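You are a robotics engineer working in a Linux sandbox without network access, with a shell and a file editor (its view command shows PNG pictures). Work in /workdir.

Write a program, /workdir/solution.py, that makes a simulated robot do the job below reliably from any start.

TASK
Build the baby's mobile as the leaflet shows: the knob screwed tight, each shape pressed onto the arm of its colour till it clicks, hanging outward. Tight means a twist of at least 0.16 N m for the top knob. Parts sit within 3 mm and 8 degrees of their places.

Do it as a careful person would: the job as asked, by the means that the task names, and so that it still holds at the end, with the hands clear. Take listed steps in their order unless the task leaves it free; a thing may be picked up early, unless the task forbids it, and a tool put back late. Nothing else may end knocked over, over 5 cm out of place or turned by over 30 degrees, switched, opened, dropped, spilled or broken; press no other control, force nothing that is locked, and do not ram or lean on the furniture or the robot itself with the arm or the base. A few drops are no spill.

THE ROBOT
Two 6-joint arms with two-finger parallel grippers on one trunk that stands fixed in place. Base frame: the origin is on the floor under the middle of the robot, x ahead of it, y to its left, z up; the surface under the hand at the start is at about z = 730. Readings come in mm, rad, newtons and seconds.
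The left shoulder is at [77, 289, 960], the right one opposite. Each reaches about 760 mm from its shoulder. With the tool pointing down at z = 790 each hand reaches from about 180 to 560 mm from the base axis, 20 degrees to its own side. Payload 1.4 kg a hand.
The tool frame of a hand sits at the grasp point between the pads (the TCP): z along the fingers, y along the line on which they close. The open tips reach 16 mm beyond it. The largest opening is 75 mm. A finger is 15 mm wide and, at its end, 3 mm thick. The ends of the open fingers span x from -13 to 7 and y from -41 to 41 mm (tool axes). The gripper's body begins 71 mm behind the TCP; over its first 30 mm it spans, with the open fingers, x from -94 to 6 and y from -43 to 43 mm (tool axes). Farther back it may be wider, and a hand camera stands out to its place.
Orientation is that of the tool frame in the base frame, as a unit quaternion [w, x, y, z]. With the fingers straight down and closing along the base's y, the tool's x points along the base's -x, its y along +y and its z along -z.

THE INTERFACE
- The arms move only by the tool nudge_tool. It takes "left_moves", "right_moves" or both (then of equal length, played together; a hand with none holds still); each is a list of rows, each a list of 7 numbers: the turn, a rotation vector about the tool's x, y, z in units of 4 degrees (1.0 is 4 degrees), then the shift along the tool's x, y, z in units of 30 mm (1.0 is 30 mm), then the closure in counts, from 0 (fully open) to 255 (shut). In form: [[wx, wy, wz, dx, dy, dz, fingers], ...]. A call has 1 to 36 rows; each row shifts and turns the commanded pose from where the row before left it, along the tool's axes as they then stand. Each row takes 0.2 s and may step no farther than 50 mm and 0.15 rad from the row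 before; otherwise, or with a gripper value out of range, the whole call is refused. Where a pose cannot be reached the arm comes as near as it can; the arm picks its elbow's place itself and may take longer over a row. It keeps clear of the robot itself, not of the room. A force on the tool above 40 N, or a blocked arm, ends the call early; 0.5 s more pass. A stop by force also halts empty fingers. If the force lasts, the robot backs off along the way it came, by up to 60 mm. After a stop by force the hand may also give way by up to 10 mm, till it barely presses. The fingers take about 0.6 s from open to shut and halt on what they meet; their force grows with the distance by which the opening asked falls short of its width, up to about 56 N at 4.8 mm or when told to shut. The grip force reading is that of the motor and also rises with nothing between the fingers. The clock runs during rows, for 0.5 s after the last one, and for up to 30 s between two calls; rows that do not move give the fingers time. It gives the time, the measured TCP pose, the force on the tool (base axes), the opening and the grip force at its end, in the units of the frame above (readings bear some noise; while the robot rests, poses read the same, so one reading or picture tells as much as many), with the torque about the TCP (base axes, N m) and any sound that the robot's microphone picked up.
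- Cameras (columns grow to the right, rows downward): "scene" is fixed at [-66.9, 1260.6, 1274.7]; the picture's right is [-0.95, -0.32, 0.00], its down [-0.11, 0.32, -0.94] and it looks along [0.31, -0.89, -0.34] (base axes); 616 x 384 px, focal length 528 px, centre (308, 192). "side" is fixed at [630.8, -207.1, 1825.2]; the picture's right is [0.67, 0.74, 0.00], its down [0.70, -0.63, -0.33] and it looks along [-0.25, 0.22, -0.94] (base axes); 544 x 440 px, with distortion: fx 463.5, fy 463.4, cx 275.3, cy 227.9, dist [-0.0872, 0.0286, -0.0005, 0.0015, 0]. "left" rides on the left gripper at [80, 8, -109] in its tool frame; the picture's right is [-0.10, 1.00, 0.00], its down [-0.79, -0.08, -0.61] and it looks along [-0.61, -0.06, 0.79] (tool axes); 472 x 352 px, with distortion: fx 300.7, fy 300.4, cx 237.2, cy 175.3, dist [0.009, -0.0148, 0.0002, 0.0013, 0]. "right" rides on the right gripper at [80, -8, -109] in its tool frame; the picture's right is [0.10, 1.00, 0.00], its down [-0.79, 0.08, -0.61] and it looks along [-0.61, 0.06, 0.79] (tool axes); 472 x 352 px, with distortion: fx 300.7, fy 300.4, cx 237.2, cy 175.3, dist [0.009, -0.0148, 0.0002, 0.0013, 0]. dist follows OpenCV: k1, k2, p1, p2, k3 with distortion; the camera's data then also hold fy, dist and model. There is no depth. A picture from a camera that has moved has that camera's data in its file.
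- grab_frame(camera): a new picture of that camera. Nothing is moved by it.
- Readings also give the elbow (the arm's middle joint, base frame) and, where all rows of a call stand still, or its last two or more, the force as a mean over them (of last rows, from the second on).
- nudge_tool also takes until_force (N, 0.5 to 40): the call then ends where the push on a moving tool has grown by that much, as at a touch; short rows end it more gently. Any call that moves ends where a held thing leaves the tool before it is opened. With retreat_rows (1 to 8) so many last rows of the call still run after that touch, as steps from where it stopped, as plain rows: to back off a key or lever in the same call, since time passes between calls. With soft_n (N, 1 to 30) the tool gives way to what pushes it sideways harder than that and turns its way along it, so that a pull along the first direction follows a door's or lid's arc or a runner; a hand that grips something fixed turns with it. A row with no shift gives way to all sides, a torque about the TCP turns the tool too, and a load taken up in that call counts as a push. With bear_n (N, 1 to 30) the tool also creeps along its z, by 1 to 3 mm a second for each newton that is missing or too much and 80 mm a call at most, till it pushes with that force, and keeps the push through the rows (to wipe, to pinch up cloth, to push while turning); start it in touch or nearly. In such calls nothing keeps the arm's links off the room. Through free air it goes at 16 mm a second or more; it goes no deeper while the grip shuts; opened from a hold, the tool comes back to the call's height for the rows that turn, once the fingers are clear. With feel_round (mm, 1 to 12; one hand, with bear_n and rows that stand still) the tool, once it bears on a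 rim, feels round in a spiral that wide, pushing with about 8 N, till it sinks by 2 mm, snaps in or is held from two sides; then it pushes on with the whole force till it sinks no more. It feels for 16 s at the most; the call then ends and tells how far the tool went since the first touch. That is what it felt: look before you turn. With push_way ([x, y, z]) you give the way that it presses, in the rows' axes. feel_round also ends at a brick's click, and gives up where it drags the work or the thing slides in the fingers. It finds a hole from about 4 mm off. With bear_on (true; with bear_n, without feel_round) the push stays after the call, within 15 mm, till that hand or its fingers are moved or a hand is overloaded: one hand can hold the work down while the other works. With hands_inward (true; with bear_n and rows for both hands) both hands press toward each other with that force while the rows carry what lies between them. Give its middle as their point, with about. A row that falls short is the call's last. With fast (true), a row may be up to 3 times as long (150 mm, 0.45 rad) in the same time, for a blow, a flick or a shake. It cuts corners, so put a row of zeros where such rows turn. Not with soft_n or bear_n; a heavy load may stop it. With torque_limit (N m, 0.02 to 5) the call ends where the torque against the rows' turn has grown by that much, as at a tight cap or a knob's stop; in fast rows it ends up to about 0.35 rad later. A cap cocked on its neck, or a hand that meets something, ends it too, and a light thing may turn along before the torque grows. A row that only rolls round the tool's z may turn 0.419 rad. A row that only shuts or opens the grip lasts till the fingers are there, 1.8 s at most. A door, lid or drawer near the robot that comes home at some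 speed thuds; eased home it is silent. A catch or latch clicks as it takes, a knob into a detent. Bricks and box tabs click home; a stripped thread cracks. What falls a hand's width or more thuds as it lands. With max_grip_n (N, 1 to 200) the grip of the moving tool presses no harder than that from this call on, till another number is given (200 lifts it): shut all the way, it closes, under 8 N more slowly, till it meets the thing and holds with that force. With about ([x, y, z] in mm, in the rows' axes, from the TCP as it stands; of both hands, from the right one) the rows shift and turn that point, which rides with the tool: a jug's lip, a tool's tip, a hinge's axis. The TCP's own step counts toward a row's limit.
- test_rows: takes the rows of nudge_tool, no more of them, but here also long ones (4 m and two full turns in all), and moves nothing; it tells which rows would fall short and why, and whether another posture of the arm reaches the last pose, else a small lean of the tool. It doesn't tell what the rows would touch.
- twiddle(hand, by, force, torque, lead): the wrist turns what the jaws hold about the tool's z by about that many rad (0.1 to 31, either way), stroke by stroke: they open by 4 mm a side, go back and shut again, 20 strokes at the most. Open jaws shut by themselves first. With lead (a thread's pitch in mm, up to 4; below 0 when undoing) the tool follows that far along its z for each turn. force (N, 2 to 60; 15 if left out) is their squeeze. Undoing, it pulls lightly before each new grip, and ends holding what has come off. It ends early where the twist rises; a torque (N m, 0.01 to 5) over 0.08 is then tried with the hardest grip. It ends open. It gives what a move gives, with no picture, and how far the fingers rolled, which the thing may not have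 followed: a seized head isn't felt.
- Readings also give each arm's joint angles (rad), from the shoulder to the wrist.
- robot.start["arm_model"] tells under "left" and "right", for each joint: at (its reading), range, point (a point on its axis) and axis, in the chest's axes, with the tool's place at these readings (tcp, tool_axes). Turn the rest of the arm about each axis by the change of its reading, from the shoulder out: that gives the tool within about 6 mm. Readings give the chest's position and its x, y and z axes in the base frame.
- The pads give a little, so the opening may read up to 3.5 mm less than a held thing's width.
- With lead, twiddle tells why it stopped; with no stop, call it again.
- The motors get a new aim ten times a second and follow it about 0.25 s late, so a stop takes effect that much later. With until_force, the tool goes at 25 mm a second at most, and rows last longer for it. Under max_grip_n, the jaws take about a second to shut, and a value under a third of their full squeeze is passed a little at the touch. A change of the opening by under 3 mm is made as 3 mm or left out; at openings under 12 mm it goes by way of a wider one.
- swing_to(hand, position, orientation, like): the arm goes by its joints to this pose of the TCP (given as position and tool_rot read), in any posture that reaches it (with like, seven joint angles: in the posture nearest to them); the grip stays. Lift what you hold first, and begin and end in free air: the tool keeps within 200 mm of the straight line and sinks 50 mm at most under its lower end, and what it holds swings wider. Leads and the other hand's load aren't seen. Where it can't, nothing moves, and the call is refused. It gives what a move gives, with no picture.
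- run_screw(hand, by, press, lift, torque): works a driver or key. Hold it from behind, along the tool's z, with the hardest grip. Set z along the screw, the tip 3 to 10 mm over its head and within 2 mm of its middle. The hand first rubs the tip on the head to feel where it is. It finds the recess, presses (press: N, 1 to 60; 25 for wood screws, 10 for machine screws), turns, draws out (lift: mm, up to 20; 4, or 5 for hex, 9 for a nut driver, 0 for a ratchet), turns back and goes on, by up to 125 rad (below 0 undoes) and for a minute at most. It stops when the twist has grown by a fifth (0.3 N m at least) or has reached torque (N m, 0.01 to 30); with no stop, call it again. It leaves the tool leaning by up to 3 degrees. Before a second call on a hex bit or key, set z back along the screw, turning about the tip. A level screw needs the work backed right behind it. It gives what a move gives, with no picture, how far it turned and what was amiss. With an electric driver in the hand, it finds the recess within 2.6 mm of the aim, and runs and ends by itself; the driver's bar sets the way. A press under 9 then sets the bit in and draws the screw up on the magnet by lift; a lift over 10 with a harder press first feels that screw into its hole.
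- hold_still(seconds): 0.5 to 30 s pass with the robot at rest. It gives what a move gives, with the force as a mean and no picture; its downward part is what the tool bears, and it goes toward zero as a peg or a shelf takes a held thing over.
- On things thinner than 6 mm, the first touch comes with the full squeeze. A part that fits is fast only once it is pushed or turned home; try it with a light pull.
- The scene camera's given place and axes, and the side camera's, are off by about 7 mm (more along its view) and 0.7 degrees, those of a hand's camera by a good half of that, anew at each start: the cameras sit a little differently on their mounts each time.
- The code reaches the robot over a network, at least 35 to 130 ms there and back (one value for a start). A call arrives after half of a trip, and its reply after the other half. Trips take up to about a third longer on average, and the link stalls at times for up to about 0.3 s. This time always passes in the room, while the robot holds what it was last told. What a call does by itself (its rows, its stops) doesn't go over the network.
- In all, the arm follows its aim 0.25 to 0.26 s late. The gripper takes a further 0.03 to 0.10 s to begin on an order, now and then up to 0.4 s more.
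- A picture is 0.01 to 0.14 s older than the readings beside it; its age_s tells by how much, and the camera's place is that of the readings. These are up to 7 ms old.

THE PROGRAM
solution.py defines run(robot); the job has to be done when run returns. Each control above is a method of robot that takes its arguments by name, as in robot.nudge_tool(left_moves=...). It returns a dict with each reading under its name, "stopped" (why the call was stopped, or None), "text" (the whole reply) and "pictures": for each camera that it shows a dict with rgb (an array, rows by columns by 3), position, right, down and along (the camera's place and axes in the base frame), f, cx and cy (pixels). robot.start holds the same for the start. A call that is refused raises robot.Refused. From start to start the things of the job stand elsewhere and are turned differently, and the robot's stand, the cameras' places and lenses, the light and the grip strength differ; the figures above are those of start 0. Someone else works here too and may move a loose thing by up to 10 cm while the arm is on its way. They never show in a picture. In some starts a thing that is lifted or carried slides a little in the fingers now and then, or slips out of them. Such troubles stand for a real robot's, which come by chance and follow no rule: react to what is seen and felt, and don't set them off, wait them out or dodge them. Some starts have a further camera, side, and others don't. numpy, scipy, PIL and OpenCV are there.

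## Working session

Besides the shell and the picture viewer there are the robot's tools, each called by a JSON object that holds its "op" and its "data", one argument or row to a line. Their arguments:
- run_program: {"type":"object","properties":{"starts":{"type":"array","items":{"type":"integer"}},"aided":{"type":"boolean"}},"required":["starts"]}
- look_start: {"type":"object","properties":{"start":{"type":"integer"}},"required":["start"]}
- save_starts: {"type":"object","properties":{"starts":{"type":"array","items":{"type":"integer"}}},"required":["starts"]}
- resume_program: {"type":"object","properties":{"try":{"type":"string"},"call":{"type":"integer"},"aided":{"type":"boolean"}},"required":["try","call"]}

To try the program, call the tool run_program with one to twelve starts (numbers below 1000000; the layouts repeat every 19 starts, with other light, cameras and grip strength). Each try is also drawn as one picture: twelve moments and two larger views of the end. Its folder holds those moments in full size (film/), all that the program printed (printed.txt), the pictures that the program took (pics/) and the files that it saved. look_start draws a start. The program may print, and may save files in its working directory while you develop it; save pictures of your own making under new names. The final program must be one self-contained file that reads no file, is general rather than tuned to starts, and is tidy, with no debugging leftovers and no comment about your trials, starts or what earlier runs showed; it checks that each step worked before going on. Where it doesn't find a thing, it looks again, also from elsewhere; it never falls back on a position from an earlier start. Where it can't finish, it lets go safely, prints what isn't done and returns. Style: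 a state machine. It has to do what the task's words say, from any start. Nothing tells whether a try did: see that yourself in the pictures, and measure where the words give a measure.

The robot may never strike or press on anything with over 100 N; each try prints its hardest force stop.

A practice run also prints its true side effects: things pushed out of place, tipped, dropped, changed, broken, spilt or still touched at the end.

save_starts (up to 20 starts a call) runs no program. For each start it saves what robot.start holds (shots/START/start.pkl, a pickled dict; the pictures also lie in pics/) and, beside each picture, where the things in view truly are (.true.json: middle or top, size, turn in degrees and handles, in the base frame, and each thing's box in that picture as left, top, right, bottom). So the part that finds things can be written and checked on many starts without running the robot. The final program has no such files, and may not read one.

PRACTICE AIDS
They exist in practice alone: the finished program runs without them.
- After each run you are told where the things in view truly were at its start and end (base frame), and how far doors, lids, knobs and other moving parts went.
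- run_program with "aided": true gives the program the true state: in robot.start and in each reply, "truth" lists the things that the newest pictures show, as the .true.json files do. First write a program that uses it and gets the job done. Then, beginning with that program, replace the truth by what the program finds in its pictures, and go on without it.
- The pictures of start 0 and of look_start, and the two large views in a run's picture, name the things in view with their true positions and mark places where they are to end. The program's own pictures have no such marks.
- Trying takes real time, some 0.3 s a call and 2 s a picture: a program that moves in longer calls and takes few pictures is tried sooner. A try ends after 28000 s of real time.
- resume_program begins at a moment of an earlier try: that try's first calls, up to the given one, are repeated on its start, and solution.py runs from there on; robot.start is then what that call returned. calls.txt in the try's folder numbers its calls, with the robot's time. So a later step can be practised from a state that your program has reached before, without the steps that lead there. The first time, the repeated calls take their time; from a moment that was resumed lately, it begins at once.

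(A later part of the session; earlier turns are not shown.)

```bash
cd /workdir; cp dev/final_059.py solution.py; cmp solution.py runs/060_start140/solution.py && echo restored; python3 - <<'EOF'
import glob,json,re
R='/workdir/runs/060_start140/'
calls=[l.split() for l in open(R+'calls.txt')]
t={int(c[0]):float(c[1]) for c in calls}
fs=sorted(glob.glob(R+'pics/*.json'),key=lambda f:int(f.split('/')[-1].split('_')[0]))
print(open(fs[-1]).read()[:600])
out=[]
for f in fs:
    n=int(f.split('/')[-1].split('_')[0])
    if n in t and t[n]>1600:
        j=json.load(open(f));out.append(f"{n}{f.split('_')[-1][0]}@{t[n]:.0f}:{[round(x) for x in j['position']]}".replace(' ',''))
print(' '.join(out))
EOF
```

```text
restored
{"position": [396.9, -118.1, 895.5], "right": [-0.03, 0.999, 0.0345], "down": [0.6517, -0.0067, 0.7586], "along": [0.7579, 0.0453, -0.6508], "f": 300.7, "cx": 237.2, "cy": 175.3, "fy": 300.4, "dist": [0.009, -0.0148, 0.0002, 0.0013, 0], "model": "radial", "age_s": 0.031}
836l@1624:[390,112,1086] 839l@1628:[260,78,1222] 842r@1636:[274,-164,872] 844r@1640:[282,-162,848] 850r@1651:[292,-160,865] 852r@1652:[318,-94,1112] 854l@1658:[235,64,1183] 856r@1660:[317,-96,1101] 857l@1661:[235,64,1183] 863r@1673:[316,-108,1091] 864l@1674:[235,64,1183] 869r@1681:[314,-104,1092] 870l@1682:[235,64,1183] 872r@1686:[315,-98,1097] 873l@1687:[235,64,1183] 879r@1720:[309,-101,1093] 880l@1726:[233,86,1150] 886r@1752:[328,-90,1098] 887l@1754:[192,81,1101] 890r@1764:[328,-100,1140] 893l@1770:[217,138,1203] 895r@1772:[308,-102,1110] 897l@1777:[207,129,1106] 899r@1784:[324,-89,1105] 900l@1788:[207,129,1105] 907r@1795:[317,-97,1094] 908l@1797:[207,129,1105] 913r@1815:[328,-89,1099] 914l@1818:[196,157,1098] 918r@1822:[320,-94,1098] 919l@1823:[226,98,1126] 925r@1837:[313,-100,1096] 926l@1839:[276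,97,1126] 928r@1842:[318,-99,1086] 929l@1843:[276,97,1126] 936r@1870:[329,-138,1106] 937l@1870:[276,96,1126] 939l@1876:[130,52,1007] 943l@1882:[253,-24,1091] 947l@1889:[252,-27,1110] 949l@1892:[243,-34,1089] 958l@1906:[378,123,1086] 961l@1910:[269,84,1219] 964r@1918:[342,-252,892] 966r@1920:[345,-257,868] 973r@1927:[349,-262,883] 975r@1935:[316,-358,890] 982r@1947:[318,-368,892] 985r@1961:[300,-322,928] 987r@1962:[299,-311,907] 994r@1976:[299,-301,924] 999r@1987:[117,-87,1015] 1001l@1990:[158,221,1116] 1004r@1994:[125,-88,1008] 1005l@1995:[158,221,1116] 1011r@2006:[133,-95,996] 1012l@2007:[158,221,1116] 1017r@2014:[134,-94,992] 1018l@2016:[158,221,1116] 1021r@2021:[136,-94,988] 1022l@2021:[158,221,1116] 1024r@2025:[139,-94,986] 1025l@2026:[158,221,1116] 1031r@2049:[144,-94,988] 1032l@2049:[158,221,1116] 1034r@2053:[143,-93,982] 1035l@2057:[158,221,1116] 1037l@2057:[158,221,1116] 1038r@2060:[144,-93,988] 1044r@2071:[140,-89,936] 1045l@2073:[158,221,1116] 1048r@2077:[141,-90,982] 1051r@2080:[447,-140,881] 1057r@2092:[440,-155,877] 1060r@2097:[447,-81,955] 1063r@2099:[450,-156,886] 1065r@2101:[452,-148,862] 1071r@2116:[453,-142,875] 1073r@2117:[284,-166,882] 1079r@2125:[273,-172,884] 1082r@2130:[305,-116,959] 1086r@2142:[317,-137,913] 1088r@2150:[315,-139,887] 1094r@2158:[314,-142,901] 1098r@2171:[134,-95,968] 1100l@2177:[159,169,1136] 1102r@2182:[138,-97,960] 1103l@2183:[159,169,1136] 1106r@2186:[138,-94,951] 1107l@2191:[159,169,1136] 1112r@2202:[136,-88,956] 1113l@2204:[159,169,1136] 1116r@2208:[136,-85,954] 1117l@2210:[159,169,1136] 1120r@2215:[136,-80,951] 1121l@2215:[159,169,1136] 1125r@2226:[135,-73,944] 1126l@2226:[316,238,1083] 1128r@2233:[135,-72,939] 1129l@2233:[316,238,1083] 1131l@2241:[316,238,1083] 1132r@2242:[136,-70,946] 1135r@2247:[138,-67,995] 1138r@2250:[406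,-154,862] 1144r@2260:[384,-164,859] 1148r@2264:[392,-208,919] 1151l@2270:[244,-14,1082] 1161l@2284:[401,106,1081] 1163l@2286:[188,25,1067] 1172l@2300:[352,169,1066] 1176l@2304:[321,130,1214] 1179r@2312:[434,-159,900] 1181r@2315:[435,-152,875] 1188r@2323:[437,-149,889] 1191r@2330:[343,-172,941] 1193l@2333:[304,51,1221] 1196r@2336:[346,-186,984] 1200l@2341:[277,166,1230] 1202l@2344:[279,192,1209] 1204l@2348:[330,203,1193] 1206l@2351:[337,170,1208] 1208l@2354:[283,181,1218] 1210l@2357:[247,136,1214] 1212r@2360:[175,-350,1147] 1214l@2362:[235,155,1212] 1216l@2364:[239,208,1190] 1218l@2373:[234,203,1188] 1220l@2377:[260,167,1205] 1222l@2379:[271,168,1213] 1224l@2381:[279,220,1182] 1226r@2384:[175,-350,1147] 1228l@2387:[299,193,1196] 1230l@2391:[250,102,1221] 1232l@2392:[239,100,1218] 1234l@2393:[260,153,1205] 1236l@2395:[223,112,1211] 1238l@2395:[248,137,1213] 1240r@2399:[175,-350,1147] 1242l@2404:[240,127,1210] 1244l@2404:[218,214,1180] 1246l@2409:[252,192,1197] 1248l@2412:[278,181,1199] 1250l@2413:[300,193,1194] 1252l@2414:[261,184,1205] 1254r@2415:[175,-350,1147] 1256l@2417:[182,120,1204] 1258l@2422:[185,180,1178] 1260l@2424:[232,148,1205] 1262l@2426:[271,157,1222] 1264l@2426:[289,163,1206] 1266l@2428:[244,193,1196] 1268r@2429:[175,-350,1147] 1270l@2432:[190,84,1218] 1272l@2435:[196,157,1191] 1274l@2435:[252,115,1213] 1276l@2436:[238,145,1207] 1278l@2438:[251,128,1210] 1281l@2440:[231,110,1221] 1283r@2445:[175,-350,1147] 1285l@2449:[242,140,1207] 1287r@2450:[343,-168,941] 1289l@2455:[210,121,1117] 1291r@2455:[347,-168,933] 1292l@2456:[210,121,1117] 1295r@2458:[348,-168,928] 1296l@2458:[210,121,1117] 1300r@2465:[344,-170,927] 1301l@2465:[210,121,1117] 1303r@2468:[344,-168,920] 1304l@2470:[210,121,1117] 1306l@2475:[210,121,1117] 1307r@2478:[344,-169,927] 1312r@2487:[342,-170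,926] 1313l@2489:[210,121,1117] 1317r@2495:[344,-169,925] 1318l@2495:[210,120,1117] 1320r@2498:[345,-166,920] 1321l@2501:[210,120,1117] 1323l@2501:[210,120,1117] 1324r@2503:[344,-167,926] 1329r@2506:[346,-169,927] 1330l@2507:[210,120,1117] 1332r@2509:[346,-167,919] 1333l@2510:[210,120,1117] 1335l@2515:[210,120,1117] 1336r@2517:[346,-168,926] 1339r@2519:[346,-170,925] 1340l@2522:[210,120,1117] 1342r@2522:[347,-171,926] 1343l@2524:[210,120,1117] 1345r@2524:[347,-169,918] 1346l@2526:[210,120,1117] 1348l@2526:[210,120,1117] 1349r@2527:[346,-170,925] 1355r@2538:[346,-170,923] 1356l@2538:[210,120,1117] 1359r@2540:[349,-168,926] 1360l@2541:[210,120,1117] 1362r@2542:[348,-166,917] 1363l@2543:[210,120,1117] 1365l@2547:[210,120,1117] 1366r@2547:[348,-168,926] 1370r@2558:[349,-170,923] 1371l@2559:[210,120,1117] 1377r@2577:[351,-169,927]
```

```bash
cd /workdir; python3 - <<'EOF'
from PIL import Image, ImageDraw
import glob
R='/workdir/runs/060_start140/pics/'
ns=[1021,1022,1037,1120,1121,1131,1193,1196,1200,1218,1212,1285,1303,1304,1362,1363]
W=Image.new('RGB',(472*4,300*4))
for k,n in enumerate(ns):
    f=glob.glob(R+f'{n}_*.png')[0];im=Image.open(f).convert('RGB').crop((0,0,472,300));ImageDraw.Draw(im).text((5,5),f.split('/')[-1],fill='magenta');W.paste(im,(k%4*472,k//4*300))
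W.save('/workdir/v/f140.png')
EOF
```

```text
(no output)
```

View /workdir/v/f140.png

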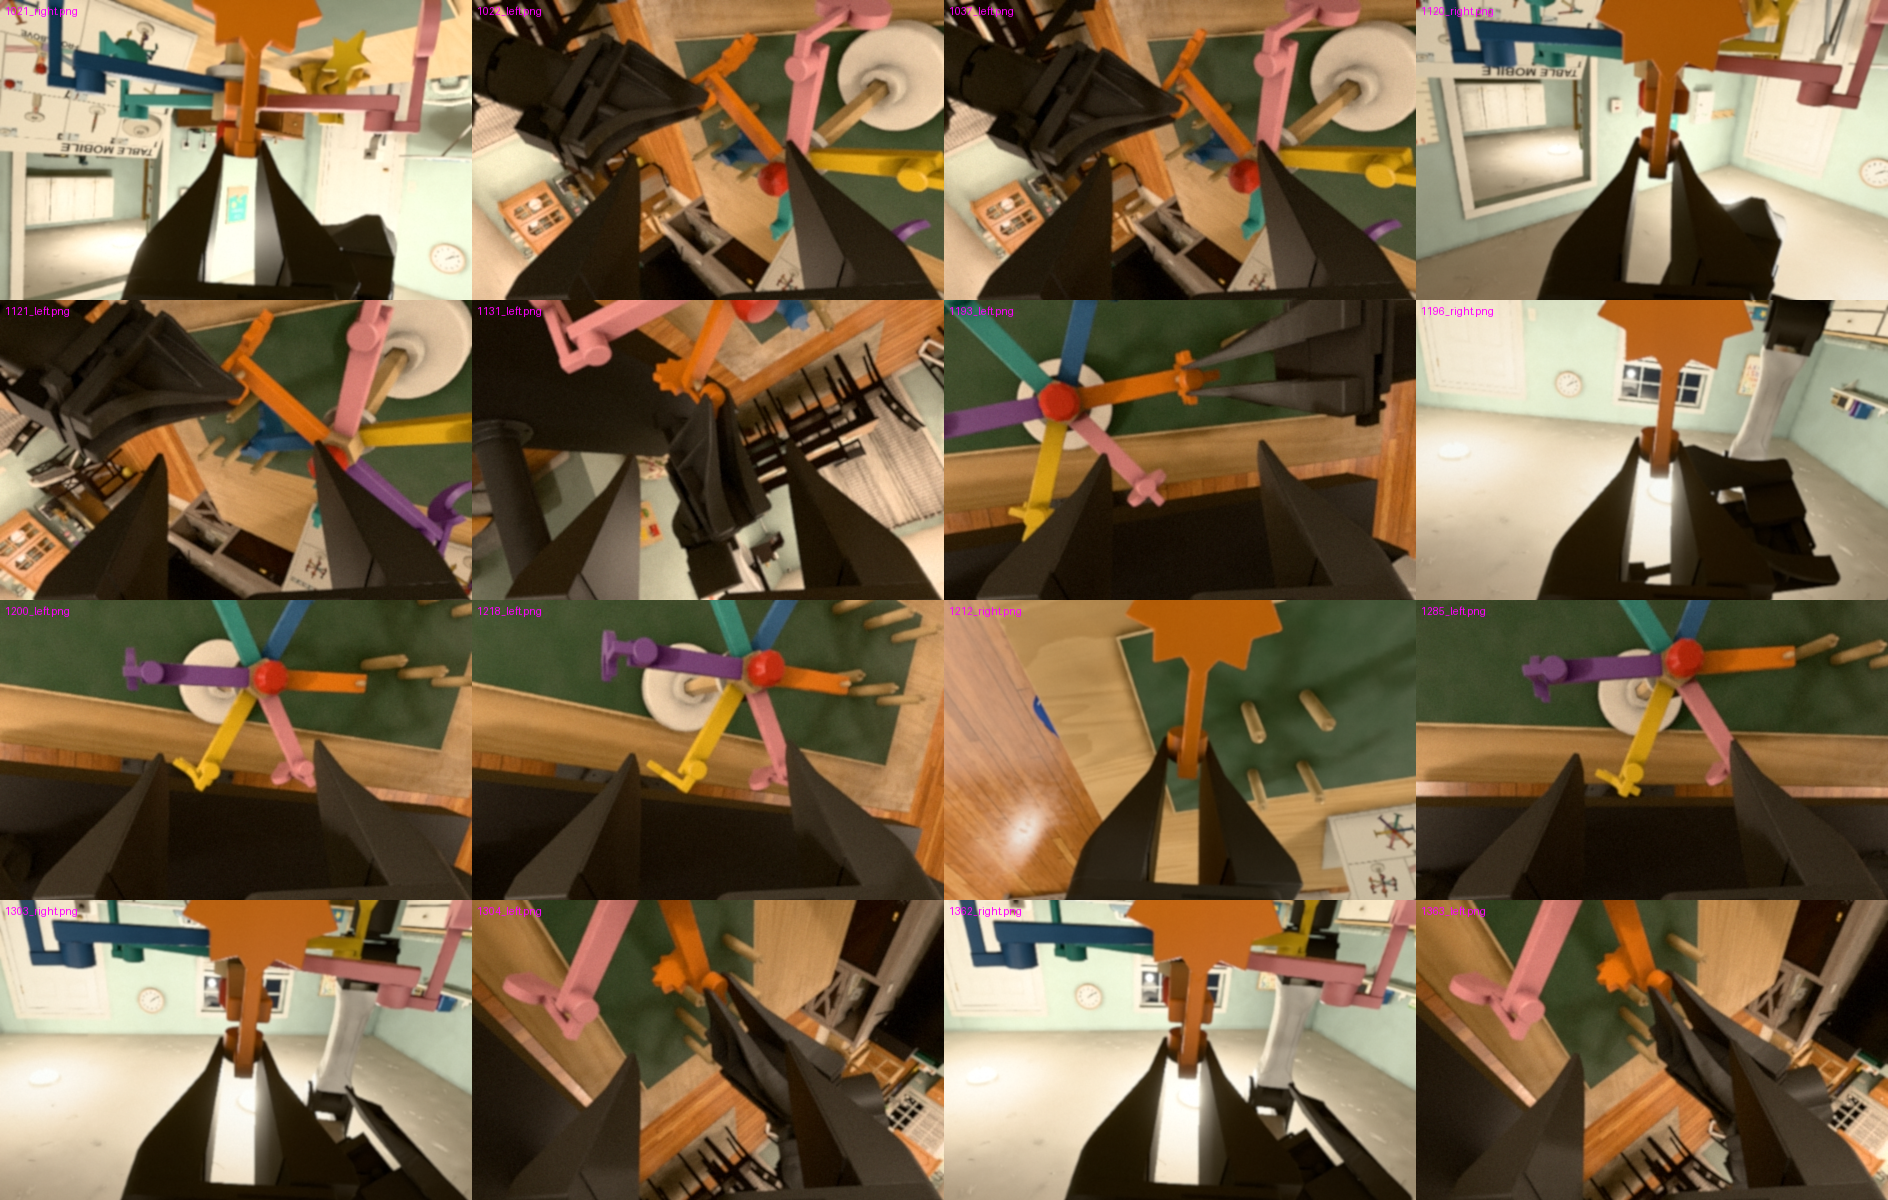

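```bash
cd /workdir; python3 - <<'EOF'
import re
s=open('/tmp/chk.py').read()
new='''D={134:"314 56 760 -65;314 56 856 50;313 56 915 -70;313 56 928 -11;313 56 938 49;313 56 948 109;314 56 961 166;423 35 897 -11;203 77 903 -10;387 141 907 46;240 -29 913 45;277 162 915 107;345 -51 915 109",
135:"317 12 760 -144;317 12 856 -89;317 11 915 -151;317 12 928 -91;317 11 938 -31;317 11 948 29;317 12 961 31;315 -100 897 -94;318 124 903 -92;413 -46 907 -33;221 69 913 -33;415 65 915 26;216 -38 915 29",
136:"314 74 760 -162;314 74 856 14;315 74 915 12;315 74 928 -107;315 74 938 -47;315 74 948 13;314 74 961 139;281 -33 897 -108;348 181 903 -108;390 -9 907 -51;239 157 913 -50;424 99 915 14;204 55 915 11",
137:"314 51 760 -77;314 51 856 -82;315 51 915 -144;315 51 928 -84;315 51 938 -24;315 51 948 36;314 51 961 19;326 -60 897 -88;303 163 903 -86;417 5 907 -27;213 97 913 -25;406 116 915 32;221 -9 915 34",
138:"370 76 760 93;370 76 856 29;370 76 915 -153;369 76 928 -93;369 76 938 -33;370 76 948 35;370 76 961 -98;363 -36 897 -97;375 188 903 -96;463 14 907 -36;276 138 913 -35;462 139 915 32;274 17 915 34",
139:"312 -55 760 -156;312 -55 856 -101;312 -55 915 -162;312 -55 928 -102;312 -55 938 -43;312 -55 948 17;312 -55 961 -29;288 -164 897 -106;336 55 903 -101;394 -131 907 -44;229 21 913 -41;419 -22 915 16;203 -82 915 17",
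141:"312 57 760 31;312 57 856 147;312 57 915 -154;312 57 928 27;312 57 938 87;312 57 948 146;311 57 961 45;412 107 897 24;212 7 903 25;319 169 907 83;305 -55 913 84;219 119 915 144;402 -10 915 146",
142:"292 -48 760 -53;292 -48 856 63;292 -48 915 62;292 -48 928 -58;292 -48 938 2;292 -48 948 62;292 -48 961 -78;351 -143 897 -59;232 47 903 -59;404 -44 907 -1;180 -52 913 0;344 51 915 62;235 -145 915 64"}
H='''
exec(re.sub(r'D=\{.*?\}\nH=',lambda m:new,s,flags=re.S))
from PIL import Image, ImageDraw
import glob
W=Image.new('RGB',(1500,939))
for k,s in enumerate(range(134,143)):
    f=sorted(glob.glob(f'/workdir/runs/060_start{s}/film/*'))[-1]
    im=Image.open(f).convert('RGB').resize((500,313));ImageDraw.Draw(im).text((5,5),str(s),fill='yellow');W.paste(im,(k%3*500,k//3*313))
W.save('/workdir/v/ends060.png')
EOF
for r in 059_start124 060_start142; do cmp solution.py runs/$r/solution.py && echo "same as $r"; done; python3 dev/unused.py
```

```text
134 dz 0 off axis 1.0 hex yaw 5 shape yaw 4 along [ 112. -112.  113. -112.  112. -112.]
135 dz 0 off axis 1.0 hex yaw 5 shape yaw 3 along [ 112. -112.  112. -112.  112. -112.]
136 dz 0 off axis 1.0 hex yaw 4 shape yaw 4 along [ 112. -112.  112. -113.  112. -112.]
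137 dz 0 off axis 1.0 hex yaw 5 shape yaw 4 along [ 112. -113.  112. -112.  112. -111.]
138 dz 0 off axis 1.0 hex yaw 6 shape yaw 4 along [ 112. -112.  113. -112.  111. -112.]
139 dz 0 off axis 0.0 hex yaw 5 shape yaw 4 along [ 112. -113.  112. -113.  112. -112.]
141 dz 0 off axis 1.0 hex yaw 4 shape yaw 4 along [ 112. -112.  112. -112.  112. -112.]
142 dz 0 off axis 0.0 hex yaw 4 shape yaw 3 along [ 112. -112.  112. -112.  112. -112.]
same as 059_start124
same as 060_start142
unused: []
undefined: set()
```

View /workdir/v/ends060.png

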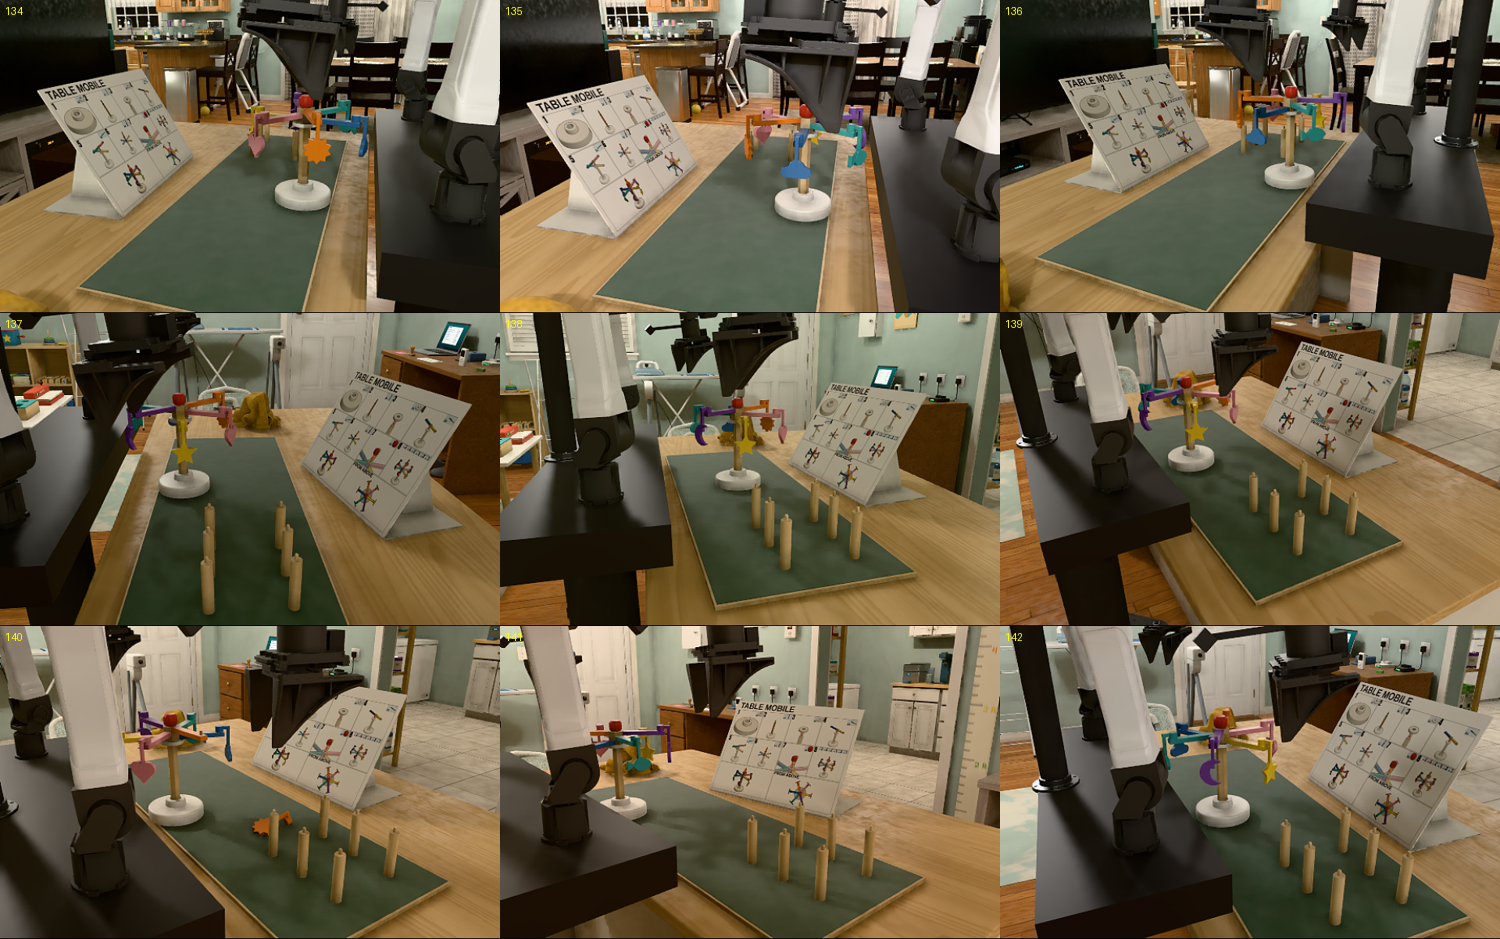

